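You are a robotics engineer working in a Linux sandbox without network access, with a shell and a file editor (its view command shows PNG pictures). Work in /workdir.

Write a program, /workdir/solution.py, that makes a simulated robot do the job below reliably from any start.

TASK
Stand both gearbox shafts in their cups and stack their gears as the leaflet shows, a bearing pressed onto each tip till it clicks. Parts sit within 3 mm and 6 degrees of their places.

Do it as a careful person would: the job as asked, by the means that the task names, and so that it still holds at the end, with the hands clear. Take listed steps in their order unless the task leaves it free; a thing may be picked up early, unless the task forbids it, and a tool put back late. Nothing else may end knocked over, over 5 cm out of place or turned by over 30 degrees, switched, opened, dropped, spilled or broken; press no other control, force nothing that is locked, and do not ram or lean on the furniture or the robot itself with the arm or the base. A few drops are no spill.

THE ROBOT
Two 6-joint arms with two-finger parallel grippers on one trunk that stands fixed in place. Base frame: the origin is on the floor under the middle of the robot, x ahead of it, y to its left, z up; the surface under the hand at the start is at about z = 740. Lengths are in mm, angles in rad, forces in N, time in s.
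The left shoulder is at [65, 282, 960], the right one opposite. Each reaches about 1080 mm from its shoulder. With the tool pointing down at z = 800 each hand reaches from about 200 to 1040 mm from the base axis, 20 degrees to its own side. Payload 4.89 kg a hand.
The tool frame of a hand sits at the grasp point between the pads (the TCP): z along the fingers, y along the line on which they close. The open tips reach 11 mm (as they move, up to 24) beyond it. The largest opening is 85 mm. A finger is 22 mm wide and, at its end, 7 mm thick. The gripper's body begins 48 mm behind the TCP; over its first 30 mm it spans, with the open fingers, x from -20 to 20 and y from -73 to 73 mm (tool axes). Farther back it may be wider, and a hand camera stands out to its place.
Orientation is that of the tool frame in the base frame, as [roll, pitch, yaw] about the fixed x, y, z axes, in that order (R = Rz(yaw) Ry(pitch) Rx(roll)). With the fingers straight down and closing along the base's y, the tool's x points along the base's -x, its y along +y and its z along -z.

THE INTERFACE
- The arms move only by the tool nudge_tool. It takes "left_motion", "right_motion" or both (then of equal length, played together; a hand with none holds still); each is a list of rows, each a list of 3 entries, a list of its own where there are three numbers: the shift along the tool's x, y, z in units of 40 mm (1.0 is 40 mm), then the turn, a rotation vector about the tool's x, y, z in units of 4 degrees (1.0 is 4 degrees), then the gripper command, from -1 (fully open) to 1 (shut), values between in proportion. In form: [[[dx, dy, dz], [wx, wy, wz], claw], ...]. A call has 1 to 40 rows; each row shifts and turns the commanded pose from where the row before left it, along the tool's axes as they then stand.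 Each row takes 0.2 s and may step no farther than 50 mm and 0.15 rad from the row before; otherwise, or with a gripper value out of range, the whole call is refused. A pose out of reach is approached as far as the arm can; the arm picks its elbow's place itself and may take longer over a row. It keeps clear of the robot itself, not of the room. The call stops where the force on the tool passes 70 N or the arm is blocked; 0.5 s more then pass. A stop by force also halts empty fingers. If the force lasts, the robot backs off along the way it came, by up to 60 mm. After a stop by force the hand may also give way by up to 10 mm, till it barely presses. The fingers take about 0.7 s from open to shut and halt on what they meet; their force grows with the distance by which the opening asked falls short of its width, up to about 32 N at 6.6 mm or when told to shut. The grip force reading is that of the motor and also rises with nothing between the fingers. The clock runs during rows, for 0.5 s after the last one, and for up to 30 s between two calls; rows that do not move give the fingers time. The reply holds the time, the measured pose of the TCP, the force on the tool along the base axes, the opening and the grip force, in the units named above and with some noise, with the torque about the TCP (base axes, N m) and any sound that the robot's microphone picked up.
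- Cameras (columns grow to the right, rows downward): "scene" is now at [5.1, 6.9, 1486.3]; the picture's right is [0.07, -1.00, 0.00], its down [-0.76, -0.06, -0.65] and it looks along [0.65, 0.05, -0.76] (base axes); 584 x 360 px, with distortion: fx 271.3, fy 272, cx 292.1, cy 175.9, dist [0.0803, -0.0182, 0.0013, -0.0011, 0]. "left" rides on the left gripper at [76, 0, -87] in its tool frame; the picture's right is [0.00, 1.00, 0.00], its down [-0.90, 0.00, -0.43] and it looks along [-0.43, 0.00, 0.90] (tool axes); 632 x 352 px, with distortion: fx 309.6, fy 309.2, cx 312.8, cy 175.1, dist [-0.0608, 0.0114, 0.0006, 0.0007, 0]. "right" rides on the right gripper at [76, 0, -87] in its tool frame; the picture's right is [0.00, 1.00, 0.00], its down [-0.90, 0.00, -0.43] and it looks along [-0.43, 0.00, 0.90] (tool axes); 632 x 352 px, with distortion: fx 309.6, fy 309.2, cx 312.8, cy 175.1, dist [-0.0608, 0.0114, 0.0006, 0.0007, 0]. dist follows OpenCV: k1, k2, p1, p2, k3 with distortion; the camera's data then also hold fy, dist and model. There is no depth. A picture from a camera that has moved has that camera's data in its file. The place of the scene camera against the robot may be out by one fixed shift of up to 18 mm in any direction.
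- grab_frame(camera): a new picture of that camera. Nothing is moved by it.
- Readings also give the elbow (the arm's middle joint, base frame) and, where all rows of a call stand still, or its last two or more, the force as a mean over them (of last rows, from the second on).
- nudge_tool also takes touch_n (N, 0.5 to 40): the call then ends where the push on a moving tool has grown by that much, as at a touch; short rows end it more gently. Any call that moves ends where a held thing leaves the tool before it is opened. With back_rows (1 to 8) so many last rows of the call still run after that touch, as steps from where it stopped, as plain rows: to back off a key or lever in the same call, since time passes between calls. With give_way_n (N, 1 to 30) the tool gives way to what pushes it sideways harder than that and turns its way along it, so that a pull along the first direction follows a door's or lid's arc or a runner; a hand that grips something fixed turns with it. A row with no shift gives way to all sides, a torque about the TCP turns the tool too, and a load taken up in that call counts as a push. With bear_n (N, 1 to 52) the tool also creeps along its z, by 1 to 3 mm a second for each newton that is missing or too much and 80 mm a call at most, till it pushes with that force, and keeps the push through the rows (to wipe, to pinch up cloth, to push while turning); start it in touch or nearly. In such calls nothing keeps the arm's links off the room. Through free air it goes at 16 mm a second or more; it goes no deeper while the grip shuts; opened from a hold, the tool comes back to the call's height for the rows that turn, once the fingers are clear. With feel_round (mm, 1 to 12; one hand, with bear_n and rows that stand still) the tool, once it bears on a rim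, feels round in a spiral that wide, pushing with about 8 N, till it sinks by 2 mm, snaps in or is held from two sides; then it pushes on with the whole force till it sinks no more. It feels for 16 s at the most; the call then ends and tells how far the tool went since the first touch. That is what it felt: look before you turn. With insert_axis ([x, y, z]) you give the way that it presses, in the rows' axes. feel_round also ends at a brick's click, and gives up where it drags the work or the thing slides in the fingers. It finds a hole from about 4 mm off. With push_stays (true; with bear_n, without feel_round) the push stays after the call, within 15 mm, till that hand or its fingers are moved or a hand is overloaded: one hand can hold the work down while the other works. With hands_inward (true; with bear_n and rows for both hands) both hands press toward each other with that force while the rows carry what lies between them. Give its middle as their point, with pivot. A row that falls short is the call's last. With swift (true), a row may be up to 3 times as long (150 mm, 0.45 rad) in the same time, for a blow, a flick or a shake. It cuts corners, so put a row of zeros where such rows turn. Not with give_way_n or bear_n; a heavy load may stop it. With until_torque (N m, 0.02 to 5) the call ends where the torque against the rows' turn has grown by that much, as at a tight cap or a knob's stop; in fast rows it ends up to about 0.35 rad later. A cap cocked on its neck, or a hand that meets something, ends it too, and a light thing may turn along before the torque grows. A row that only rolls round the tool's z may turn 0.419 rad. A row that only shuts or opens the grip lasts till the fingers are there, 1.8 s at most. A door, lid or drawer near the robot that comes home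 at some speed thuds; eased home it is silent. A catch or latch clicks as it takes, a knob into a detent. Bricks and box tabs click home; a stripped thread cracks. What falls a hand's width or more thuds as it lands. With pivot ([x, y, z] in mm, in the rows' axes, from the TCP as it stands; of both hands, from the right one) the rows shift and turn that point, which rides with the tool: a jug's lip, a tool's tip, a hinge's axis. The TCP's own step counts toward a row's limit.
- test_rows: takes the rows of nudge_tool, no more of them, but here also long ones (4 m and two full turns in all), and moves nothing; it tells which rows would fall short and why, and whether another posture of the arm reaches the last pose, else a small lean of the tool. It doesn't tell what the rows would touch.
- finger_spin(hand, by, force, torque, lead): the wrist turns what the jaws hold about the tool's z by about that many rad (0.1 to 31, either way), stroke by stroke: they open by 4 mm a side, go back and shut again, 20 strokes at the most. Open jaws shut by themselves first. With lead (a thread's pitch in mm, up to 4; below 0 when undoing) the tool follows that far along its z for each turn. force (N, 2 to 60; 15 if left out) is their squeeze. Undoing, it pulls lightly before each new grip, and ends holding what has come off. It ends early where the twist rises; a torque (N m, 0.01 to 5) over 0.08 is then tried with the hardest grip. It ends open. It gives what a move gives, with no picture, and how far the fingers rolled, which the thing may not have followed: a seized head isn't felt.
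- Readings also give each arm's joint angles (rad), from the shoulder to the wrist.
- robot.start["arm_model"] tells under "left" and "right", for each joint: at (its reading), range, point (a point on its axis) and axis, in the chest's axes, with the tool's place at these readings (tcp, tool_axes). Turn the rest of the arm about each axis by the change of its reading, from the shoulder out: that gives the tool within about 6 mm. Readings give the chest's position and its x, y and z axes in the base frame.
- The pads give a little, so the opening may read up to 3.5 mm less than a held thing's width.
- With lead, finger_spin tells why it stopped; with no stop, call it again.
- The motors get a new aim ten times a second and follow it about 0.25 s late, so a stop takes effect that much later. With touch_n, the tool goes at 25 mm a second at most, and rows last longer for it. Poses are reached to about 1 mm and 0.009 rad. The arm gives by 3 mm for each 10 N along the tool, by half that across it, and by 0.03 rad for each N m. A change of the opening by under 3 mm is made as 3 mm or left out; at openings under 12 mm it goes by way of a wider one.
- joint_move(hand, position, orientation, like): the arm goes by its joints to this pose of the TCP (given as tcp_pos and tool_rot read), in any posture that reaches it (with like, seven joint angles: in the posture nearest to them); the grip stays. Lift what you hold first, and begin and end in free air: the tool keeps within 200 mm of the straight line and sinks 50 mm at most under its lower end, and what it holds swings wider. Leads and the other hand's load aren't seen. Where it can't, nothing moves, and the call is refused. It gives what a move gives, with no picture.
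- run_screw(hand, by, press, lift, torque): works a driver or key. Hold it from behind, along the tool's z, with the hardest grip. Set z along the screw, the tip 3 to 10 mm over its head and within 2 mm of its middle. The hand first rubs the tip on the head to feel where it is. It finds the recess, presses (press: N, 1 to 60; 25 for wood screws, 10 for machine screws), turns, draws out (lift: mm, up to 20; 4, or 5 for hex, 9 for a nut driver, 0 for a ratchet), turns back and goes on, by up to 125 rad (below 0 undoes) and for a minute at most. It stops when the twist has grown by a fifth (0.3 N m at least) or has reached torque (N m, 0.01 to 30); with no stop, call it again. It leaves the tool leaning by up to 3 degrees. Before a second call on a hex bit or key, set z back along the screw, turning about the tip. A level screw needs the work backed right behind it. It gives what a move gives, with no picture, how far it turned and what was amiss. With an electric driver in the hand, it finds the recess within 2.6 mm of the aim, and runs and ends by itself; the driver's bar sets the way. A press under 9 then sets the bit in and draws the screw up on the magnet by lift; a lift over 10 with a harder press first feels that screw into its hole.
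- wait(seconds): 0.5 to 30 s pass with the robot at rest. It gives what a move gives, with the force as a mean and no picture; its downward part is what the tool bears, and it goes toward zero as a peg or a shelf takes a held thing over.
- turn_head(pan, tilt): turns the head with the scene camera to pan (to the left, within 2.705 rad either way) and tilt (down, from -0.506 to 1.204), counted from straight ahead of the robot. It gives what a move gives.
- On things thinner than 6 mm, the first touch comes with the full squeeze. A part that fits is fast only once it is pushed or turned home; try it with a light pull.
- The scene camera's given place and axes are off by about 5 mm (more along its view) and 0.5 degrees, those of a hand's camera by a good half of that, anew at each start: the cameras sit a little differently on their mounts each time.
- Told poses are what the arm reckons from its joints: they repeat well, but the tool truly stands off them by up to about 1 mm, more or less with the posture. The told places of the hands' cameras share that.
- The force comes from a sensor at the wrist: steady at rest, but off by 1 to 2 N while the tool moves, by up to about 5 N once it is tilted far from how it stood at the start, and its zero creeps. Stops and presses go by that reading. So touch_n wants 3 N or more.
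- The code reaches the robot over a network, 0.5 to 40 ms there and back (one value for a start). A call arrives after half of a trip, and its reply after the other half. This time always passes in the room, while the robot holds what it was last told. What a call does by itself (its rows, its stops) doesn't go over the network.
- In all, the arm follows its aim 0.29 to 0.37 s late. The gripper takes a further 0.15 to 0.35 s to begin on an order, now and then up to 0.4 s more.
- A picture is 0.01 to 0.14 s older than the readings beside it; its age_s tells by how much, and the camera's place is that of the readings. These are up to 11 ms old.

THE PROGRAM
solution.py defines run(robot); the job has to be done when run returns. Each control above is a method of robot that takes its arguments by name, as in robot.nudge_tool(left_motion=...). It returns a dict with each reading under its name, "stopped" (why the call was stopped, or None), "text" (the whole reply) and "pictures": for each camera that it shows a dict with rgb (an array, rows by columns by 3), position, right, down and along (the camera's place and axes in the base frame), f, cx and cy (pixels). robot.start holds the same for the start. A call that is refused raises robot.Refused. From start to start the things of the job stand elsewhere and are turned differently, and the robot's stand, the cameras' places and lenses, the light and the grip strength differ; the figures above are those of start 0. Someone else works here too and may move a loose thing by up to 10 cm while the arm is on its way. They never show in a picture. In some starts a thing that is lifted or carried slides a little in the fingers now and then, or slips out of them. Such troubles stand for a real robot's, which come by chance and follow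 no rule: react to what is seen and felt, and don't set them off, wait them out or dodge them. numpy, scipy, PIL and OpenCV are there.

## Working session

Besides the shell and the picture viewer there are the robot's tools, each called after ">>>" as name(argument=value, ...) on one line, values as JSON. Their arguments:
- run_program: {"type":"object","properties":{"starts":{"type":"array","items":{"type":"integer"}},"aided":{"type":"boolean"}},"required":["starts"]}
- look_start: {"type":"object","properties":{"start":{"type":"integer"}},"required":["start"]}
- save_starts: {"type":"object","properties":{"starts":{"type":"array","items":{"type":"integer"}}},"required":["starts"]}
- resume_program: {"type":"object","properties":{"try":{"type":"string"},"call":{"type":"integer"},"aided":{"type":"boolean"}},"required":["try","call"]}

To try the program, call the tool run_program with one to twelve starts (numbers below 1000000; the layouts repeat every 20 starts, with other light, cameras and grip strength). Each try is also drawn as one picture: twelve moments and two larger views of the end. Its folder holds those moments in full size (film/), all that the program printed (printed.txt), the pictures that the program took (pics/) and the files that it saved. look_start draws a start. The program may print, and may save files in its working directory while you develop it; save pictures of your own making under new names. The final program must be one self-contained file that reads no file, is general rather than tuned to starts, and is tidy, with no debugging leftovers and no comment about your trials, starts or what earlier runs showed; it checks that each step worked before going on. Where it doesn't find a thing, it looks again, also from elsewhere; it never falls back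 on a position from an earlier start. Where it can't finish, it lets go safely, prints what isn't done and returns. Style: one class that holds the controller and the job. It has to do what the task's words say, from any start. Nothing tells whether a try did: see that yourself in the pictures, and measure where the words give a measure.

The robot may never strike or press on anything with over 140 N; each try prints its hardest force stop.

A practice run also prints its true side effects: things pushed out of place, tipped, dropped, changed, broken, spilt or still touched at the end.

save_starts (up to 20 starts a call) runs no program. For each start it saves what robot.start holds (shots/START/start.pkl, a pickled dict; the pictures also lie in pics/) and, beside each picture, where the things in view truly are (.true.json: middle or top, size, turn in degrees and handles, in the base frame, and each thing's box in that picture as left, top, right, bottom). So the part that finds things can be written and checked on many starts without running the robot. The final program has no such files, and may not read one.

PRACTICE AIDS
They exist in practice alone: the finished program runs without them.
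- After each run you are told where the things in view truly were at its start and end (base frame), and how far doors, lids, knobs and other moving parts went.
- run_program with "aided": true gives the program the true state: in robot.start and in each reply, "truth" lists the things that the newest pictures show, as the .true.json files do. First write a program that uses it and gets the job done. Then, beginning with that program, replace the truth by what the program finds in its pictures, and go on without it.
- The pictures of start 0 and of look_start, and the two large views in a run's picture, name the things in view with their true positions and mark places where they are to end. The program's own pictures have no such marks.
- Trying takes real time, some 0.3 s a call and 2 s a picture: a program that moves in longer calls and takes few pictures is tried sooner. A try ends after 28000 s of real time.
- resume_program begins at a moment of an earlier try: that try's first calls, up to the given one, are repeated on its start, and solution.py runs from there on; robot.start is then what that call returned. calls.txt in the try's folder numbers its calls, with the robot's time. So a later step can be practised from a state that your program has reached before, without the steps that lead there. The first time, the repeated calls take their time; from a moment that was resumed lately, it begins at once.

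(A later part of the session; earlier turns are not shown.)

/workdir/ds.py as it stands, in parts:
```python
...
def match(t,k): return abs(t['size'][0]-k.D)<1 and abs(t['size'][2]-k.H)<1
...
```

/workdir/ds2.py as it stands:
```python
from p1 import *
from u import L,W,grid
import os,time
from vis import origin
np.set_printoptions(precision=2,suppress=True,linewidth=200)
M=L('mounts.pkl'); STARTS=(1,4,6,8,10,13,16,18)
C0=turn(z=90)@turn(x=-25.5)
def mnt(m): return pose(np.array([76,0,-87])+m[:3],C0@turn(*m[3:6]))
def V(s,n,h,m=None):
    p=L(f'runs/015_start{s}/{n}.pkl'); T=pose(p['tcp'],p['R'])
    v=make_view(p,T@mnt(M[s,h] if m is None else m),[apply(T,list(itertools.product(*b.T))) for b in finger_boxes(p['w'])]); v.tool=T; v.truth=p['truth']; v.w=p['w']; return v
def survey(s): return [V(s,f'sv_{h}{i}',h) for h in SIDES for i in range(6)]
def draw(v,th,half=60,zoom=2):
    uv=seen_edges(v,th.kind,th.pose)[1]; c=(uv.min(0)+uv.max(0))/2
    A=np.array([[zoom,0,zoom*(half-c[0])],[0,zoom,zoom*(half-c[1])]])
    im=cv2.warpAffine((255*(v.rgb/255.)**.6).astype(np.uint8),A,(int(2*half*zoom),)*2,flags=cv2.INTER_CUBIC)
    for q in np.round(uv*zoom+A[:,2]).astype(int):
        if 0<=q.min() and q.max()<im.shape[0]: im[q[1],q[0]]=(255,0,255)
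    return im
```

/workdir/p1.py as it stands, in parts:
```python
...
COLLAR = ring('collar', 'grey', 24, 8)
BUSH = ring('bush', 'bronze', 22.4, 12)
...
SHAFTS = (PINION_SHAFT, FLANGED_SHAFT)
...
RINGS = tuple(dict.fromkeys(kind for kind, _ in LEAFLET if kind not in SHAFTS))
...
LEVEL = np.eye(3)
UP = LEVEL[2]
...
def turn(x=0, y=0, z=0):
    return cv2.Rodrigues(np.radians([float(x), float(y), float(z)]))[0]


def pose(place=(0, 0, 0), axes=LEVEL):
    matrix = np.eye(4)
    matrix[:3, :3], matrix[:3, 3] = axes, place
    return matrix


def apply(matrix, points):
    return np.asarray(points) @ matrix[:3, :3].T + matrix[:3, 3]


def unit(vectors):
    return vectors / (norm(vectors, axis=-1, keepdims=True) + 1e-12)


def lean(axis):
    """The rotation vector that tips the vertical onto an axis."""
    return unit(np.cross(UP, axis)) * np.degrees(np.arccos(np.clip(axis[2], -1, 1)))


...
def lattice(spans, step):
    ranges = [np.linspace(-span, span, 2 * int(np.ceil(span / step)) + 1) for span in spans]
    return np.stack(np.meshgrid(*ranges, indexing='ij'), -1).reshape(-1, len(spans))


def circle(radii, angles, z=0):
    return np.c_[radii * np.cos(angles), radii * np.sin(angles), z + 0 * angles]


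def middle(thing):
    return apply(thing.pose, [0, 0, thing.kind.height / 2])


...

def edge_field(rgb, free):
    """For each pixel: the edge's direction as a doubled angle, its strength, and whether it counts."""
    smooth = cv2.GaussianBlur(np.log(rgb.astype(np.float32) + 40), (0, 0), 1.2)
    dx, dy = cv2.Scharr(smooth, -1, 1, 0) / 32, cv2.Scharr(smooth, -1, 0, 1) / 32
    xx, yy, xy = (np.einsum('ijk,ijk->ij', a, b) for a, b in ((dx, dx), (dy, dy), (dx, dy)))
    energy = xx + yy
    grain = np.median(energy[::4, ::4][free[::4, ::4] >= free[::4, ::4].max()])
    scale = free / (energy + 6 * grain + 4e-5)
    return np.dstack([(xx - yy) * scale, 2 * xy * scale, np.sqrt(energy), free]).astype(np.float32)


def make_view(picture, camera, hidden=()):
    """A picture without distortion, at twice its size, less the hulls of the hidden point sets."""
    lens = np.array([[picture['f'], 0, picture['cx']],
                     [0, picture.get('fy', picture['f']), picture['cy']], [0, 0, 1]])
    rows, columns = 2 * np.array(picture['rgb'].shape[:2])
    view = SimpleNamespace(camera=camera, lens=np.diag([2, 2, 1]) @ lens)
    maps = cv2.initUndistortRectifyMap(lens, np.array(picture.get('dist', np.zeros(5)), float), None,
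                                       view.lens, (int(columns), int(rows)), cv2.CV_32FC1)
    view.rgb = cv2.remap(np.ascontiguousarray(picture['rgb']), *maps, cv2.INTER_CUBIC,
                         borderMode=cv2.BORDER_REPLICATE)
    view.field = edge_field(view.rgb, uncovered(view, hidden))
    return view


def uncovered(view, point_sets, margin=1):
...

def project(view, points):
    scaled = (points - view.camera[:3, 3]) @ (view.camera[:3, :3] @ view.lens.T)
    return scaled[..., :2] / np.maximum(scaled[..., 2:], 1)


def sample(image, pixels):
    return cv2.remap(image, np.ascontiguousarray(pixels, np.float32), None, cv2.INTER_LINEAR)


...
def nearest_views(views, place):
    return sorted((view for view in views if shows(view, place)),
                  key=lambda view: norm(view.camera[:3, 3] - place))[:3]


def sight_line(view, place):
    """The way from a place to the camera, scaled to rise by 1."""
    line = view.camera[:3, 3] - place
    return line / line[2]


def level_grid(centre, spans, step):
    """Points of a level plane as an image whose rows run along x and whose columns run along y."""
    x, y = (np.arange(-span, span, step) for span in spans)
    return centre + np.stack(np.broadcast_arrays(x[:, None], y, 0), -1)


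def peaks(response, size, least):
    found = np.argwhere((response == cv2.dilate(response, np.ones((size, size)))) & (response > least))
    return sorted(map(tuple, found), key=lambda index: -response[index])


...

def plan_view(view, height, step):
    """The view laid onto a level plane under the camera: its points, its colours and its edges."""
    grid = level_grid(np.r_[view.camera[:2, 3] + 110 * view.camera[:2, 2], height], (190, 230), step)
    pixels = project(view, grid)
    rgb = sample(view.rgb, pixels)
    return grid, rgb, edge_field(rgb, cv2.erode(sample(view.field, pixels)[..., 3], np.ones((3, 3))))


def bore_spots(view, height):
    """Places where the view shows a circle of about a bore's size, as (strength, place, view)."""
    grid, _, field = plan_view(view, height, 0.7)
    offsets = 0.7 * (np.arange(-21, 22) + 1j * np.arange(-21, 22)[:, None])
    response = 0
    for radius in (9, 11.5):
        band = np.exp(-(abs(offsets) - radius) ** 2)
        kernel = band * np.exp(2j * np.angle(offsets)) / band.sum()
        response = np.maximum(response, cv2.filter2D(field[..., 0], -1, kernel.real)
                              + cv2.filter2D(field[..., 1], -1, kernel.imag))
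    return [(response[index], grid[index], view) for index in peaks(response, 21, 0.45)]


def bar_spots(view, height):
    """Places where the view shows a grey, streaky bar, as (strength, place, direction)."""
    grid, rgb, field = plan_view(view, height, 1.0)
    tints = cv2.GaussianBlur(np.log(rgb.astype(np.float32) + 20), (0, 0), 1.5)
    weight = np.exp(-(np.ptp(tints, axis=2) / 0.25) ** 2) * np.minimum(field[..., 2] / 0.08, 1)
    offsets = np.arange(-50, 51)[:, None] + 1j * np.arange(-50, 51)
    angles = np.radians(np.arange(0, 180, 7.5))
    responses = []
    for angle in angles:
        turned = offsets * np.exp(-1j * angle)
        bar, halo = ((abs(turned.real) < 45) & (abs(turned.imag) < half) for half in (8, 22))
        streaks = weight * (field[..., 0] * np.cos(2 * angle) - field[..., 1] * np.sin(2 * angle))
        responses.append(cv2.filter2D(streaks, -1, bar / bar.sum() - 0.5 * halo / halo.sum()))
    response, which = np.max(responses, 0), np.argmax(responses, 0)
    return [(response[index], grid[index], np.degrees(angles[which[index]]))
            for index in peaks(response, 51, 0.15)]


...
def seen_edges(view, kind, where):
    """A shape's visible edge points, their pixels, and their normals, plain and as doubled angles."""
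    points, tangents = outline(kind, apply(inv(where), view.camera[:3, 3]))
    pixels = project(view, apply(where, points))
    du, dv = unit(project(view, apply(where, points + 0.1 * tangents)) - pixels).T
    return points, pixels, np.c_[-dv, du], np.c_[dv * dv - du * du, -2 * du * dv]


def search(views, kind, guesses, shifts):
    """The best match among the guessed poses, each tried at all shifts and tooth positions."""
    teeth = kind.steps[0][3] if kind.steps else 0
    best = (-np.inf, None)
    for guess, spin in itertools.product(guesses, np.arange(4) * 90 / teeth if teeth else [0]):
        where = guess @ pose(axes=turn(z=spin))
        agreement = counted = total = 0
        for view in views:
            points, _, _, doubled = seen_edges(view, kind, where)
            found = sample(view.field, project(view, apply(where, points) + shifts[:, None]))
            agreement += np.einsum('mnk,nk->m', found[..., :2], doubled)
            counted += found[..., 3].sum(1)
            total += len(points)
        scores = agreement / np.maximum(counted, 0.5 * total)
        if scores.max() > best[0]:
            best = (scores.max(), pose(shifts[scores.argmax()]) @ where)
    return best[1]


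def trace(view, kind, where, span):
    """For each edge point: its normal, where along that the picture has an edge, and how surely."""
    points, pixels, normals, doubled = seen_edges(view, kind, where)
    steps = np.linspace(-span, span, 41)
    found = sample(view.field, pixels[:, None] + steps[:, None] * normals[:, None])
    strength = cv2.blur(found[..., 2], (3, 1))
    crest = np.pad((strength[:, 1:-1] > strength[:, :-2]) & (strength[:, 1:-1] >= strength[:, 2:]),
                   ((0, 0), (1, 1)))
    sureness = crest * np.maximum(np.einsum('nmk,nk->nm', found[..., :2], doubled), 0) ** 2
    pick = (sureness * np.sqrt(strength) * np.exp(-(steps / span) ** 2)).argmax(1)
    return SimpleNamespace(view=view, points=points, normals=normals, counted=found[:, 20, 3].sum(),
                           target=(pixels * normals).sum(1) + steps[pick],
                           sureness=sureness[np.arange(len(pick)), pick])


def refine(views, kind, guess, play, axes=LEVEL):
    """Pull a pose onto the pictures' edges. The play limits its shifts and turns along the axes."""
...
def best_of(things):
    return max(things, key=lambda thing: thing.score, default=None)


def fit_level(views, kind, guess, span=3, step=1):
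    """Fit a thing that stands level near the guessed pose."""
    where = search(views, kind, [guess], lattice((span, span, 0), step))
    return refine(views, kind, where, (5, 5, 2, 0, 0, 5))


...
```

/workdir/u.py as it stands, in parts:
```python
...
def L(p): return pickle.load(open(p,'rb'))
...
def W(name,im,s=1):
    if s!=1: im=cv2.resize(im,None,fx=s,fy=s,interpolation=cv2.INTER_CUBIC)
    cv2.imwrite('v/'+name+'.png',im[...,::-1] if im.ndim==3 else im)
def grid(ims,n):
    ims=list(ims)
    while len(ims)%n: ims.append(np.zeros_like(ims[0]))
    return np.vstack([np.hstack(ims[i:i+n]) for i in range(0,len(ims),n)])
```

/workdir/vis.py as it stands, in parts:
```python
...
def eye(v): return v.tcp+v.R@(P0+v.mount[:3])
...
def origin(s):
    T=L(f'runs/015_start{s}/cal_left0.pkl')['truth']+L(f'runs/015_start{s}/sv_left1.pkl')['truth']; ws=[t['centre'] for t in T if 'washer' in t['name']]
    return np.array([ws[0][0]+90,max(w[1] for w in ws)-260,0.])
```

View /workdir/v/a.png

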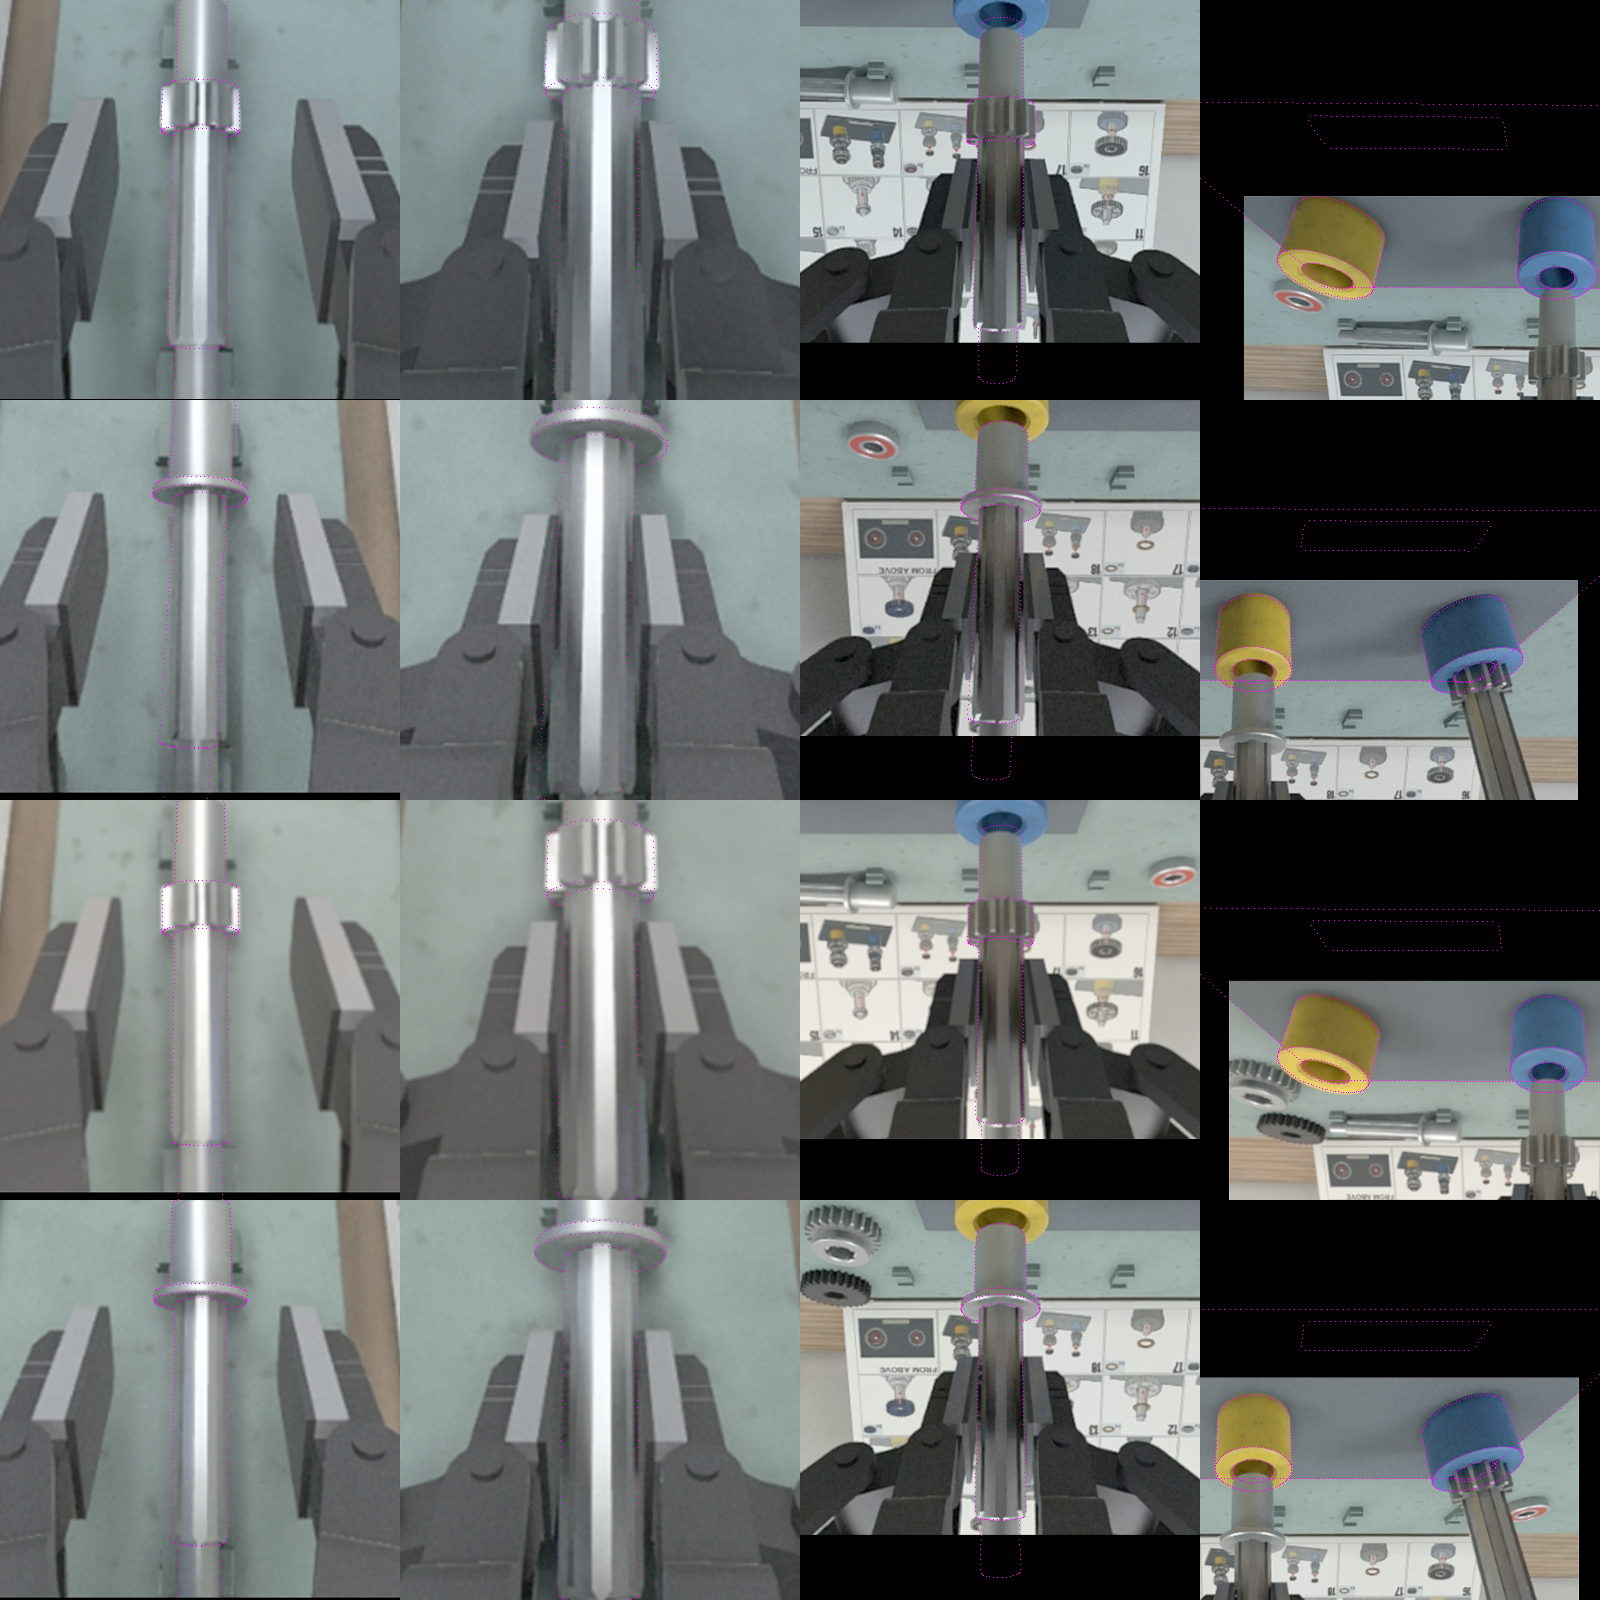

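```bash
cd /workdir; cat > t2.py <<'E'
from ds2 import *
ims=[]
for s in STARTS:
    o=origin(s)+[0,0,793]
    for n,h,y in (('sv_left3','left',82),('fla_a','right',-82),('fla_b','right',-82)):
        v=V(s,n,h); g=level_grid(o+[130,y,-31],(30,80),.5); rgb=sample(v.rgb,project(v,g)); l=np.log(cv2.GaussianBlur(rgb.astype(np.float32),(0,0),1)+5)
        c=l[...,1]-l[...,0]; c=np.clip(128+(c-np.median(c)+.1)*600,0,255).astype(np.uint8)
        ims+=[rgb,np.dstack([c]*3)]
W('a',grid(ims,6))
E
time python t2.py
```

```text
real	0m1.897s
user	0m2.000s
sys	0m0.197s
```

View /workdir/v/a.png

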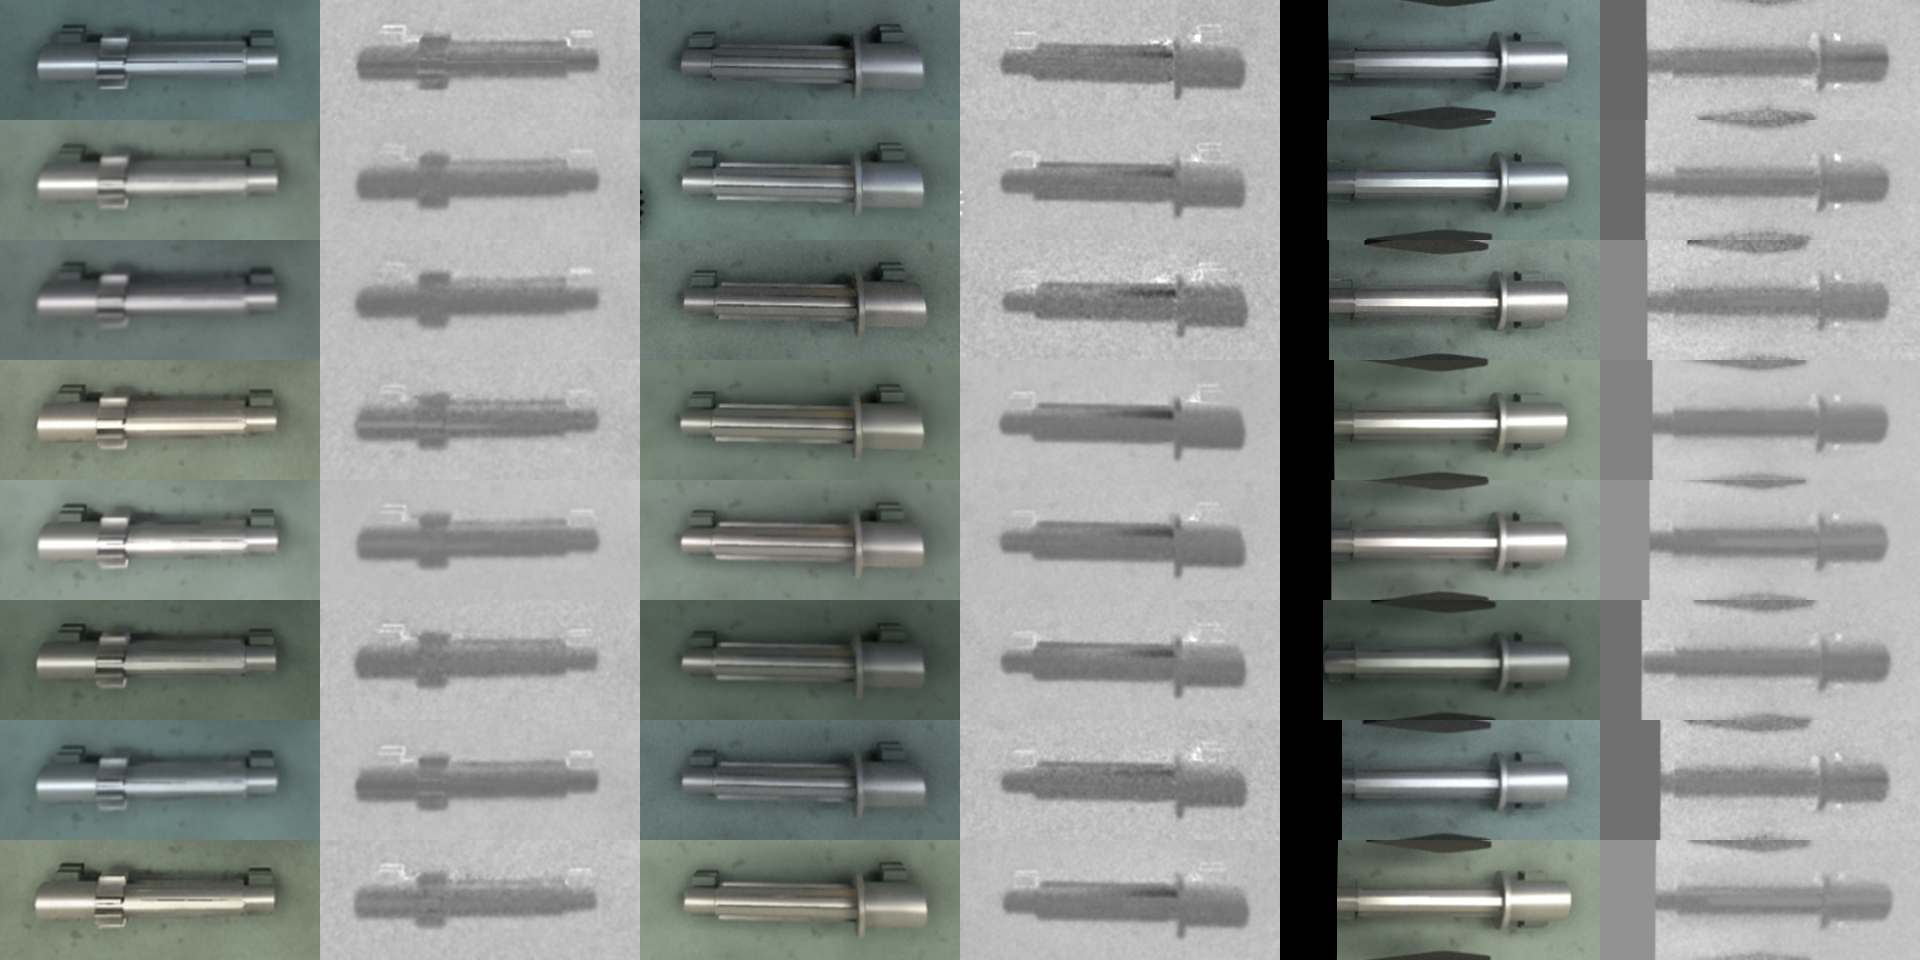

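```bash
cd /workdir; cat > t2.py <<'E'
from ds2 import *
for s in STARTS:
    for n in ['pin','fla']+['%02d'%i for i in range(14)]:
        fs=[f'runs/015_start{s}/{n}_{c}.pkl' for c in 'gt']
        if not all(map(os.path.exists,fs)): continue
        out=[]
        for f in fs:
            p=L(f); T=pose(p['tcp'],p['R']); t=min(p['truth'],key=lambda t:norm(apply(inv(T),t['centre'])-[0,0,18])); out.append((apply(inv(T),t['centre']),t['tilt'],p['w']))
        d=out[1][0]-out[0][0]
        if (norm(d)>1.9 or 2<out[1][1]) and out[0][2]>5: print(s,n,out[0][0],d,out[0][1:],out[1][1:])
E
python t2.py; grep -h 'left the tool' runs/015*/printed.txt | cut -c1-200
```

```text
1 13 [-1.05  0.18 16.8 ] [-0.16  0.05 -2.78] (0, 52.1) (5, 52.5)
6 08 [-0.78 -0.61 14.8 ] [-0.28 -1.21 73.19] (0, 60.3) (0, 0.0)
8 04 [ 0.82 -0.6  21.6 ] [-0.67  0.89  1.6 ] (0, 23.4) (0, 24.1)
8 06 [-1.4   0.28 19.14] [ 0.04 -0.51  0.16] (8, 28.0) (4, 28.0)
8 12 [-0.1   0.12 17.5 ] [ 0.25 -0.44 60.4 ] (0, 46.9) (0, 0.0)
10 fla [ 2.43  0.48 20.31] [ 2.9  -0.48  1.85] (92, 16.0) (1, 16.0)
13 01 [-1.2   0.16 20.9 ] [ 0.22  0.27 70.1 ] (1, 43.7) (0, 0.0)
16 02 [ 3.7   7.81 23.17] [ 2.11 -7.43 -1.9 ] (54, 21.6) (90, 2.0)
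18 pin [-0.86 -0.16 20.63] [ 0.97  1.65 -0.26] (92, 16.1) (0, 16.1)
18 fla [ 3.09  0.79 19.14] [ 0.38 -1.74  2.09] (92, 16.1) (0, 16.1)
18 07 [-0.04 -0.31 20.9 ] [-0.96 -0.5   1.7 ] (0, 22.3) (0, 22.3)
18 08 [ 0.43 -0.69 14.7 ] [-0.25  1.33 73.1 ] (0, 60.4) (0, 0.0)
18 10 [ 0.24  0.45 14.1 ] [-1.54 -1.51  0.3 ] (0, 42.0) (1, 42.0)
18 12 [ 0.3  -0.43 17.2 ] [-1.9 -0.7 -0.1] (0, 46.8) (1, 46.8)
   ! 175.2 None stopped in row 4 (left hand): the held thing left the tool; the commanded pose is now the measured one [474.8, 177.7, 930.4]
   ! 152.3 None stopped in row 3 (left hand): the held thing left the tool; the commanded pose is now the measured one [542.9, 137.6, 878.2]
   ! 428.0 None stopped in row 3 (right hand): the held thing left the tool; the commanded pose is now the measured one [629.0, 6.1, 851.4]
   ! 324.9 None stopped in row 5 (right hand): the held thing left the tool; the commanded pose is now the measured one [670.2, -289.4, 927.7]
   ! 316.5 None stopped in row 5 (right hand): the held thing left the tool; the commanded pose is now the measured one [578.0, -339.0, 929.0]
   ! 396.0 thud stopped in row 4 (right hand): the held thing left the tool; the commanded pose is now the measured one [618.9, -300.1, 929.6]
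```

```bash
cd /workdir; python - <<'E'
s=open('p1.py').read()
def rep(a,b,new):
    global s
    i=s.index(a); j=s.index(b,i) if b else len(s); s=s[:i]+new+s[j:]
rep('def edge_field','    dx, dy','''def shades(rgb):
    return cv2.GaussianBlur(np.log(rgb.astype(np.float32) + 40), (0, 0), 1.2)


def greenness(rgb):
    """Bare steel mirrors the light but keeps its tint, so its outline is clearest in this."""
    red, green, _ = cv2.split(np.log(cv2.GaussianBlur(rgb.astype(np.float32), (0, 0), 2) + 10))
    return green - red


def edge_field(image, free):
    """For each pixel: the edge's direction as a doubled angle, its strength, and whether it counts."""
''')
rep('    dx, dy = cv2.Scharr','\n',"    dx, dy = (np.atleast_3d(cv2.Scharr(image, -1, *order)) / 32 for order in ((1, 0), (0, 1)))")
s=s.replace('edge_field(view.rgb, uncovered','edge_field(shades(view.rgb), uncovered')
s=s.replace('''def project(view''','''def by_tint(view):
    return SimpleNamespace(**{**vars(view), 'field': edge_field(greenness(view.rgb), view.field[..., 3])})


def project(view''')
rep('def plan_view','    offsets = 0.7','''def plan_view(view, height, step):
    """The view laid onto a level plane under the camera: its points, their colours, which count."""
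    grid = level_grid(np.r_[view.camera[:2, 3] + 110 * view.camera[:2, 2], height], (190, 230), step)
    pixels = project(view, grid)
    return grid, sample(view.rgb, pixels), cv2.erode(sample(view.field, pixels)[..., 3], np.ones((3, 3)))


def bore_spots(view, height):
    """Places where the view shows a circle of about a bore's size, as (strength, place, view)."""
    grid, rgb, free = plan_view(view, height, 0.7)
    field = edge_field(shades(rgb), free)
''')
rep('def bar_spots','    response, which','''def bar_spots(view, height):
    """Places where a bar of a shaft's size stands out by its tint, as (strength, place, direction)."""
    grid, rgb, free = plan_view(view, height, 1.0)
    tint = greenness(rgb)
    offsets = np.arange(-60, 61)[:, None] + 1j * np.arange(-60, 61)
    angles = np.radians(np.arange(0, 180, 7.5))
    responses = []
    for angle in angles:
        turned = offsets * np.exp(-1j * angle)
        strips = [(abs(turned.real) < 58) & (abs(turned.imag - aside) < 6) for aside in (-17, 0, 17)]
        left, bar, right = (cv2.filter2D(tint, -1, strip / strip.sum()) for strip in strips)
        clear = cv2.filter2D(free, -1, strips[1] / strips[1].sum()) > 0.9
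        responses.append(clear * (abs(left + right - 2 * bar) / 2 - abs(left - right)))
''')
s=s.replace('peaks(response, 51, 0.15)','peaks(response, 51, 0.04)')
rep('def search','def trace','''def search(views, kind, guesses, shifts):
    """The guessed poses, best match first, each at the shift and tooth position that suit it."""
    teeth = kind.steps[0][3] if kind.steps else 0
    matches = []
    for guess, spin in itertools.product(guesses, np.arange(4) * 90 / teeth if teeth else [0]):
        where = guess @ pose(axes=turn(z=spin))
        agreement = counted = total = 0
        for view in views:
            points, _, _, doubled = seen_edges(view, kind, where)
            found = sample(view.field, project(view, apply(where, points) + shifts[:, None]))
            agreement += np.einsum('mnk,nk->m', found[..., :2] * found[..., 2:3] ** 0.25, doubled)
            counted += found[..., 3].sum(1)
            total += len(points)
        scores = agreement / np.maximum(counted, 0.5 * total)
        matches.append((scores.max(), pose(shifts[scores.argmax()]) @ where))
    return [where for _, where in sorted(matches, key=lambda match: -match[0])]


''')
rep('def fit_level',None,'''def fit(views, kind, guesses, shifts, play, axes=LEVEL):
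    """Search, then refine the best few matches and keep the one that ends up best."""
    matches = search(views, kind, guesses, shifts)[:min(len(guesses), 4)]
    thing = best_of(refine(views, kind, where, play, axes) for where in matches)
    return refine(views, kind, thing.pose, play, axes) if len(guesses) > 1 else thing


def fit_level(views, kind, guess, span=3, step=1):
    """Fit a thing that stands level near the guessed pose."""
    return fit(views, kind, [guess], lattice((span, span, 0), step), (5, 5, 2, 0, 0, 5))


def fit_leaning(views, kind, top):
    """Fit a ring at any lean; the middle of its upper face is near the first view's line through top."""
    tilts = (10, 20, 32) if kind.width > 32 else (15, 30, 45, 60)
    leans = [turn(*axis) for number, tilt in enumerate(tilts)
             for axis in circle(tilt, np.arange(0, 6.2, np.pi / (2 + 2 * number)))]
    guesses = [pose(top, axes) @ pose(-kind.height * UP) for axes in [LEVEL] + leans]
    shifts = lattice((3, 3, 9), 1.5) @ np.array([LEVEL[0], LEVEL[1], 2 * sight_line(views[0], top)])
    return fit(views, kind, guesses, shifts, (5, 5, 5, 20, 20, 5))


def fit_shaft(views, kind, centre, direction):
    """Fit a lying shaft that points roughly along a direction."""
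    axes = turn(z=direction)
    guesses = [pose(centre, turn(z=direction + skew) @ turn(y=93)) @ pose(-kind.height / 2 * UP)
               for skew in (-5, -2.5, 0, 2.5, 5)]
    return fit(views, kind, guesses, lattice((15, 4.5, 3), 1.5) * [1, 1, 2] @ axes.T, (5, 5, 8, 0, 4, 5), axes)


''')
open('p1.py','w').write(s)
E
cat > t2.py <<'E'
from ds2 import *
ims=[]
for s in STARTS:
    o=origin(s)+[0,0,793]; vs=survey(s); T=list({tuple(t['centre']):t for v in vs for t in v.truth}.values())
    t0=time.time(); B=sorted([b for v in vs for b in bar_spots(v,760)],key=lambda b:-b[0]); t0=time.time()-t0
    sh=[t for t in T if t['size'][2]==118]
    print(s,'%.1fs'%t0,len(B),'junk',[(round(float(b[0]),2),(b[1]-o)[:2].round().tolist()) for b in B if all(norm(b[1]-t['centre'])>45 for t in sh)][:4])
    for t in sh:
        b=[b for b in B if norm(b[1]-t['centre'])<45][0]; t0=time.time(); tv=[by_tint(v) for v in nearest_views(vs,b[1])]
        fs=[fit_shaft(tv,k,b[1],b[2]+d) for k in SHAFTS for d in (0,180)]; f=best_of(fs); t0=time.time()-t0
        print('  ',t['name'][:3],'%.2f'%b[0],(b[1]-t['centre']).round(),round(b[2]),np.array([g.score for g in fs]),middle(f)-t['centre'],f.pose[:3,2],'%.1fs'%t0,end='')
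        h='left' if 'pin' in t['name'] else 'right'; n=t['name'][:3]; a,b,g,tt=[by_tint(V(s,f'{n}_{c}',h)) for c in 'abgt']
        ax=turn(z=90); f2=refine([a,b],f.kind,f.pose,(5,5,8,0,4,5),ax); f3=refine([a,b,g],f.kind,f2.pose,(5,5,8,0,4,5),ax)
        print('  ab',middle(f2)-t['centre'],'%.2f'%f2.score,'abg',middle(f3)-t['centre'],f3.pose[:3,2],'%.2f'%f3.score)
    for t in T:
        if 0<t['tilt']<80:
            k=[k for k in RINGS if abs(k.width-t['size'][0])<1 and k.height==t['size'][2]][0]
            sp=max([b for v in vs for b in bore_spots(v,757) if norm((b[1]-t['centre'])[:2])<12],key=lambda b:b[0]); nv=[sp[2]]+[v for v in nearest_views(vs,sp[1]) if v is not sp[2]][:2]
            for k2 in {k,COLLAR,BUSH}:
                t0=time.time(); f=fit_leaning(nv,k2,sp[1]); print('   LEAN',k.name,k2.name,t['tilt'],middle(f)-t['centre'],lean(f.pose[:3,2]),'%.2f'%f.score,'%.1fs'%(time.time()-t0))
E
time python t2.py
```

```text
1 7.3s 114 junk [(0.19, [12.0, 108.0]), (0.16, [-114.0, 154.0]), (0.16, [94.0, -138.0]), (0.15, [-115.0, -160.0])]
   pin 0.11 [ 1.  6. -2.] 90 [0.18 0.1  0.15 0.11] [ 1.54 -0.24 -0.61] [ 0.01  1.   -0.05] 1.5s  ab [1.17 0.25 0.21] 0.19 abg [0.99 0.21 0.52] [ 0.01  1.   -0.05] 0.16
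   fla 0.11 [-34. -16.  -3.] 90 [0.03 0.03 0.02 0.04] [-30.93 -25.69   3.  ] [-0.11 -0.99 -0.08] 1.6s  ab [-30.31 -26.14   4.13] 0.02 abg [-30.27 -26.26   4.06] [-0.11 -0.99 -0.08] 0.01
4 7.7s 116 junk [(0.21, [12.0, 101.0]), (0.16, [-74.0, -141.0]), (0.16, [-115.0, 154.0]), (0.15, [94.0, -297.0])]
   pin 0.10 [ 2.  7. -2.] 90 [0.16 0.1  0.1  0.09] [-0.1 -0.2  2.4] [-0.03  1.    0.01] 1.6s  ab [ 1.03 -0.47 -0.35] 0.17 abg [ 0.88 -0.56 -0.87] [ 0.    1.   -0.02] 0.15
   fla 0.10 [24.  6. -3.] 90 [0.19 0.18 0.15 0.14] [32.3  17.83 -1.51] [0. 1. 0.] 1.5s  ab [31.87 17.68 -2.48] 0.11 abg [33.78 17.8  -5.39] [ 0.01  1.   -0.01] 0.10
6 7.3s 110 junk [(0.28, [9.0, 107.0]), (0.15, [-148.0, 44.0]), (0.15, [93.0, -294.0]), (0.15, [14.0, 90.0])]
   pin 0.10 [ 2.  7. -2.] 90 [0.12 0.08 0.09 0.08] [-0.48 -0.76 -0.47] [-0.03  1.   -0.04] 1.5s  ab [ 0.67 -0.07 -0.47] 0.14 abg [ 0.74 -0.04 -0.37] [-0.    1.   -0.03] 0.13
   fla 0.10 [ 2.  4. -3.] 90 [0.08 0.12 0.08 0.12] [-0.53  0.36  1.18] [-0.02 -1.    0.  ] 1.5s  ab [-0.18  0.32  0.19] 0.09 abg [-0.39 -0.03  0.54] [-0.01 -1.   -0.01] 0.08
   LEAN drilled gear drilled gear 20 [ 0.11  0.15 -0.88] [  0.76 -19.68   0.  ] 0.21 1.8s
   LEAN drilled gear collar 20 [ 1.71 -1.66 -4.66] [-31.14   1.58   0.  ] 0.18 0.5s
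   LEAN drilled gear bush 20 [-1.44  0.04 -1.72] [-3.86  4.95  0.  ] 0.17 0.5s
8 7.5s 96 junk [(0.24, [11.0, 108.0]), (0.19, [84.0, -377.0]), (0.18, [-147.0, -110.0]), (0.16, [9.0, -111.0])]
   pin 0.10 [ 2. 11. -2.] 90 [0.16 0.1  0.1  0.08] [ 0.54 -0.72  1.65] [-0.01  1.   -0.03] 1.6s  ab [ 1.19 -0.48 -0.22] 0.17 abg [ 1.1  -0.51 -0.15] [ 0.    1.   -0.03] 0.15
   fla 0.10 [ 2.  4. -3.] 90 [0.09 0.15 0.11 0.15] [ 0.9  -0.08  0.94] [-0.01 -1.   -0.06] 1.5s  ab [ 1.7   0.41 -0.18] 0.10 abg [ 1.79 -0.06 -0.43] [-0.01 -1.   -0.08] 0.09
10 7.6s 93 junk [(0.25, [10.0, 109.0]), (0.17, [5.0, -93.0]), (0.15, [-148.0, -113.0]), (0.15, [-148.0, -333.0])]
   pin 0.09 [ 1.  5. -2.] 90 [0.16 0.1  0.12 0.1 ] [-0.77 -0.1   3.2 ] [-0.02  1.   -0.  ] 1.5s  ab [-1.07  0.7   3.47] 0.12 abg [-1.11  0.81  3.6 ] [-0.04  1.    0.04] 0.11
   fla 0.09 [ 1.  4. -3.] 90 [0.09 0.13 0.08 0.13] [ 0.42 -0.12  0.02] [ 0.02 -1.   -0.04] 1.5s  ab [ 0.73 -0.71 -1.21] 0.13 abg [ 0.7  -0.85 -1.24] [ 0.02 -1.   -0.07] 0.11
   LEAN collar collar 38 [ 0.86  0.11 -1.67] [  1.61 -39.13   0.  ] 0.43 0.5s
   LEAN collar bush 38 [ 2.08 -0.29 -3.92] [ -0.97 -35.11   0.  ] 0.32 0.5s
13 7.4s 120 junk [(0.26, [9.0, 107.0]), (0.17, [-146.0, 101.0]), (0.16, [-146.0, 345.0]), (0.16, [-147.0, 212.0])]
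   pin 0.10 [ 2.  7. -2.] 90 [0.16 0.09 0.11 0.08] [ 0.84 -0.7   0.47] [ 0.    1.   -0.02] 1.5s  ab [ 0.95 -1.07 -0.95] 0.19 abg [ 0.91 -1.05 -0.99] [ 0.    1.   -0.03] 0.17
   fla 0.10 [  1. -17.  -3.] 90 [0.1  0.15 0.08 0.14] [-0.22  0.55  2.18] [-0.03 -1.   -0.03] 1.4s  ab [ 0.78  1.13 -0.  ] 0.10 abg [0.77 1.05 0.06] [-0.02 -1.   -0.06] 0.09
16 7.4s 127 junk [(0.26, [10.0, 108.0]), (0.15, [-114.0, 152.0]), (0.15, [14.0, 91.0]), (0.15, [84.0, -342.0])]
   pin 0.10 [ 2. 10. -2.] 90 [0.15 0.1  0.12 0.09] [ 1.18 -0.75  0.8 ] [-0.01  1.   -0.02] 1.4s  ab [ 1.8  -0.5  -0.39] 0.19 abg [ 1.75 -0.69 -0.76] [0. 1. 0.] 0.15
   fla 0.10 [ 1. -0. -3.] 90 [0.09 0.11 0.08 0.11] [-2.25 -0.32  2.99] [-0.06 -1.    0.02] 1.5s  ab [-2.04 -0.34  3.4 ] 0.08 abg [-1.73 -0.39  3.31] [-0.04 -1.    0.04] 0.08
   LEAN collar collar 45 [ 1.52 -0.36 -0.08] [  0.24 -45.27   0.  ] 0.42 0.5s
   LEAN collar bush 45 [ 1.22 -0.55 -2.03] [  0.9  -34.11   0.  ] 0.33 0.5s
18 7.4s 113 junk [(0.28, [8.0, 109.0]), (0.16, [-147.0, 331.0]), (0.14, [15.0, 97.0]), (0.14, [-148.0, -9.0])]
   pin 0.09 [ 2. 10. -2.] 90 [0.13 0.09 0.09 0.07] [-0.5  -1.21  2.17] [-0.01  1.   -0.02] 1.5s  ab [ 1.14 -1.29 -0.5 ] 0.14 abg [ 1.02 -1.57 -1.2 ] [ 0.01  1.   -0.03] 0.13
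   fla 0.09 [ 2.  4. -3.] 90 [0.09 0.13 0.09 0.12] [0.26 0.28 1.15] [-0.01 -1.   -0.07] 1.5s  ab [0.42 0.37 0.53] 0.09 abg [0.42 0.28 0.51] [-0.01 -1.   -0.07] 0.08
real	1m42.777s
user	1m43.935s
sys	0m1.182s
```

```bash
cd /workdir; cat > ed.py <<'E'
class F:
    def __init__(s,f): s.f=f; s.s=open(f).read()
    def rep(s,a,b,new):
        i=s.s.index(a); j=s.s.index(b,i+1) if b else len(s.s); s.s=s.s[:i]+new+s.s[j:]; return s.save()
    def sub(s,a,b,n=1):
        assert s.s.count(a)==n,(a,s.s.count(a)); s.s=s.s.replace(a,b); return s.save()
    def save(s): open(s.f,'w').write(s.s); return s
E
python - <<'E'
from ed import F
f=F('p1.py')
f.rep('def by_tint','def project','')
f.rep('def edge_field','    xx, yy','''def edge_field(rgb, free):
    """For each pixel: the edge's direction as a doubled angle, its strength, and whether it counts."""
    smooth = cv2.GaussianBlur(np.log(rgb.astype(np.float32) + 40), (0, 0), 1.2)
    dx, dy = cv2.Scharr(smooth, -1, 1, 0) / 32, cv2.Scharr(smooth, -1, 0, 1) / 32
''').rep('def shades','def greenness','').sub('shades(view.rgb)','view.rgb').sub('shades(rgb)','rgb').sub('(0, 0), 2) + 10','(0, 0), 1.2) + 10')
f.sub("    view.field = edge_field(view.rgb, uncovered(view, hidden))\n","    view.field = edge_field(view.rgb, uncovered(view, hidden))\n    view.tint = greenness(view.rgb)\n")
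f.rep('def bar_spots','# -----','''def shaft_cover(kind, along, aside, slant=0):
    """How far a shaft, seen at a slant along its axis, covers places in the plane through that axis."""
    cover = 0
    for radius, low, high, _ in kind.steps:
        bulge = slant * np.sqrt(np.maximum(radius ** 2 - aside ** 2, 0))
        depth = np.minimum(radius - abs(aside), (high - low) / 2 + bulge - abs(along - (low + high) / 2))
        cover = np.maximum(cover, 0.5 + 0.5 * np.tanh(depth))
    return cover


def shaft_spots(view, height, kind):
    """Poses at which the view's tint resembles a lying shaft, as (likeness, pose)."""
    grid, rgb, _ = plan_view(view, height, 1.0)
    centre, tint = grid.mean((0, 1)), greenness(rgb)
    along, aside, _ = level_grid(np.array([kind.height / 2, 0, 0]), (70, 20), 2).transpose(2, 0, 1)
    template = shaft_cover(kind, along, aside).astype(np.float32)
    spots = []
    for direction in range(0, 360, 6):
        places = centre + level_grid(np.zeros(3), (240, 240), 2) @ turn(z=direction).T
        turned = sample(tint, (places - grid[0, 0])[..., 1::-1])
        likeness = abs(cv2.matchTemplate(turned, template, cv2.TM_CCOEFF_NORMED))
        for row, column in peaks(likeness, 15, 0.7):
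            where = pose(places[row + 35, column + 10], turn(z=direction) @ turn(y=92))
            spots.append((likeness[row, column], where @ pose(-kind.height / 2 * UP)))
    return spots


''')
f.rep('def fit_shaft',None,'''def fit_shaft(views, kind, guess, play=(5, 5, 4, 0, 1.5, 5)):
    """Pull a shaft's pose to where its outline best matches the pictures' tint."""
    along, aside = (lattice((70, 19), 1.5) + [kind.height / 2, 0]).T
    across = unit(np.cross(UP, guess[:3, 2]))
    axes = np.c_[guess[:3, 2], across, np.cross(guess[:3, 2], across)]
    centre = apply(guess, kind.height / 2 * UP)

    def moved(by):
        by = by * play
        return pose(centre + axes @ by[:3], turn(*axes @ by[3:])) @ pose(-centre) @ guess

    def misses(by):
        where, parts = moved(by), []
        for view in views:
            spine = where[:3, 3] + along[:, None] * where[:3, 2]
            sight = view.camera[:3, 3] - spine
            sideways = np.cross(sight[0], where[:3, 2])
            pixels = project(view, spine + aside[:, None] * unit(sideways))[None]
            free = sample(view.field, pixels)[0, :, 3] + 1e-6
            cover = shaft_cover(kind, along, aside, abs(sight @ where[:3, 2]) / norm(sideways))
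            a, b = (unit(free * (values - np.average(values, weights=free)))
                    for values in (cover, sample(view.tint, pixels)[0]))
            parts.append(a - np.sign(a @ b) * b)
        return np.concatenate(parts) / np.sqrt(2 * len(views))

    change = np.zeros(6)
    for _ in range(15):
        before = misses(change)
        slopes = np.stack([(misses(change + nudge) - before) / 0.1 for nudge in 0.1 * np.eye(6)], 1)
        change -= np.linalg.solve(slopes.T @ slopes + 0.004 * np.eye(6), slopes.T @ before + 0.004 * change)
    return SimpleNamespace(kind=kind, pose=moved(change), score=1 - before @ before)


''')
E
cat > t2.py <<'E'
from ds2 import *
ims=[]
for s in STARTS:
    o=origin(s)+[0,0,793]; vs=survey(s); T=list({tuple(t['centre']):t for v in vs for t in v.truth}.values())
    for k in SHAFTS:
        t=[t for t in T if t['name']==k.name][0]
        t0=time.time(); B=sorted([b for v in vs for b in shaft_spots(v,761,k)],key=lambda b:-b[0]); t0=time.time()-t0
        d=lambda b:norm(apply(b[1],59*UP)-t['centre'])
        b=[b for b in B if d(b)<10][0]
        print(s,'%.1fs'%t0,len(B),'%.2f junk'%b[0],[(round(float(b[0]),2),(apply(b[1],59*UP)-o)[:2].round().tolist()) for b in B if d(b)>30][:1],end='')
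        t0=time.time(); f=fit_shaft(nearest_views(vs,apply(b[1],59*UP)),k,b[1]); t0=time.time()-t0; fo=fit_shaft(nearest_views(vs,apply(b[1],59*UP)),SHAFTS[k is SHAFTS[0]],b[1])
        print('  %.2f %.2f'%(f.score,fo.score),middle(f)-t['centre'],f.pose[:3,2],'%.1fs'%t0,end='')
        h='left' if 'pin' in t['name'] else 'right'; n=t['name'][:3]; a,b,g,tt=[V(s,f'{n}_{c}',h) for c in 'abgt']
        f2=fit_shaft([a,b],k,f.pose); f3=fit_shaft([a,b,g],k,f.pose)
        print('  ab',middle(f2)-t['centre'],'%.2f'%f2.score,'abg',middle(f3)-t['centre'],f3.pose[:3,2],'%.2f'%f3.score)
E
time python t2.py
```

```text
1 2.5s 7242 0.93 junk [(1.0, [-347.0, 216.0])]  0.90 0.85 [-0.2   1.15  1.7 ] [-0.01  1.   -0.03] 0.1s  ab [0.31 2.41 2.58] 0.92 abg [-0.23  3.61  4.08] [-0.01  1.   -0.03] 0.92
1 2.3s 7185 0.91 junk [(1.0, [-349.0, 232.0])]  0.89 0.88 [ 1.35 -1.29 -1.86] [ 0.01 -1.   -0.04] 0.1s  ab [ 0.51 -2.47  0.2 ] 0.91 abg [ 0.88 -3.54  1.07] [ 0.02 -1.   -0.07] 0.85
4 2.4s 8185 0.97 junk [(1.0, [-354.0, 359.0])]  0.83 0.80 [ 1.39 -0.74  0.42] [ 0.06 -1.   -0.03] 0.1s  ab [ 1.78 -3.48  0.38] 0.83 abg [ 1.5  -3.81  1.21] [ 0.01 -1.   -0.03] 0.84
4 2.3s 8866 0.90 junk [(1.0, [-359.0, 290.0])]  0.87 0.87 [ 1.26 -0.67 -1.49] [ 0.   -1.   -0.03] 0.1s  ab [ 0.83 -0.78 -1.19] 0.92 abg [ 0.86 -1.82 -0.2 ] [ 0.01 -1.   -0.06] 0.90
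6 2.4s 7789 1.00 junk [(1.0, [-350.0, 208.0])]  0.80 0.77 [ 1.42  0.33 -0.51] [ 0.07 -1.   -0.04] 0.1s  ab [ 1.65 -3.32  0.17] 0.83 abg [ 1.21 -3.3   0.93] [ 0.02 -1.   -0.04] 0.84
6 2.5s 8106 0.92 junk [(1.0, [-394.0, 474.0])]  0.87 0.87 [ 0.67 -0.83 -1.86] [ 0.01 -1.   -0.04] 0.1s  ab [ 0.56 -2.23 -0.29] 0.89 abg [ 1.13 -2.74  0.03] [ 0.03 -1.   -0.07] 0.86
8 2.4s 7437 0.97 junk [(1.0, [-386.0, 358.0])]  0.83 0.80 [ 3.13 -3.54 -1.73] [ 0.07 -1.   -0.03] 0.1s  ab [ 2.28 -5.4  -1.53] 0.82 abg [ 2.07 -6.24 -1.09] [ 0.03 -1.   -0.03] 0.81
8 2.5s 8025 0.90 junk [(1.0, [-351.0, 324.0])]  0.88 0.88 [ 1.14 -0.88 -1.73] [ 0.   -1.   -0.03] 0.1s  ab [ 0.95 -0.42 -0.85] 0.94 abg [ 0.95 -1.09  0.3 ] [ 0.01 -1.   -0.04] 0.93
10 2.3s 7130 0.95 junk [(1.0, [-365.0, 337.0])]  0.93 0.89 [0.37 0.24 1.14] [ 0.    1.   -0.03] 0.1s  ab [0.75 0.64 1.07] 0.95 abg [0.63 0.86 1.05] [-0.    1.   -0.03] 0.95
10 2.3s 7069 0.90 junk [(1.0, [-361.0, 411.0])]  0.88 0.88 [ 0.7  -0.89 -2.35] [-0.   -1.   -0.03] 0.1s  ab [ 0.44 -0.66 -1.41] 0.94 abg [ 0.47 -1.02 -0.8 ] [ 0.01 -1.   -0.05] 0.93
13 2.4s 8193 0.97 junk [(1.0, [-347.0, 252.0])]  0.82 0.79 [ 2.54 -5.77 -1.73] [ 0.07 -1.   -0.04] 0.1s  ab [ 2.12 -7.8  -1.63] 0.81 abg [ 1.74 -8.35 -1.24] [ 0.02 -1.   -0.05] 0.81
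13 2.5s 8757 0.89 junk [(1.0, [-351.0, 392.0])]  0.87 0.88 [ 0.58 -0.67 -1.31] [ 0.   -1.   -0.04] 0.1s  ab [ 0.67 -0.71 -1.  ] 0.93 abg [ 0.69 -1.3  -0.08] [ 0.01 -1.   -0.05] 0.92
16 2.4s 7524 0.94 junk [(1.0, [-351.0, 249.0])]  0.91 0.86 [0.24 0.26 1.74] [-0.    1.   -0.03] 0.1s  ab [1.22 1.01 2.04] 0.95 abg [0.41 2.4  3.73] [-0.01  1.   -0.03] 0.93
16 2.5s 7973 0.89 junk [(1.0, [-372.0, 542.0])]  0.86 0.86 [ 1.61 -0.96 -2.56] [ 0.   -1.   -0.03] 0.1s  ab [ 0.62 -1.48 -1.14] 0.91 abg [ 0.97 -2.34 -0.47] [ 0.02 -1.   -0.06] 0.88
18 2.4s 7232 0.97 junk [(1.0, [-365.0, 300.0])]  0.77 0.74 [ 2.62  2.12 -1.85] [ 0.07 -1.   -0.04] 0.1s  ab [ 2.29 -2.86 -0.13] 0.80 abg [ 2.42 -2.75 -0.22] [ 0.03 -1.   -0.03] 0.78
18 2.4s 7663 0.90 junk [(1.0, [-369.0, 532.0])]  0.85 0.86 [ 0.92 -1.23 -1.84] [ 0.   -1.   -0.03] 0.1s  ab [-0.01 -0.66  0.21] 0.92 abg [ 0.13 -1.8   0.88] [ 0.01 -1.   -0.05] 0.90
real	0m58.806s
user	0m59.618s
sys	0m0.859s
```

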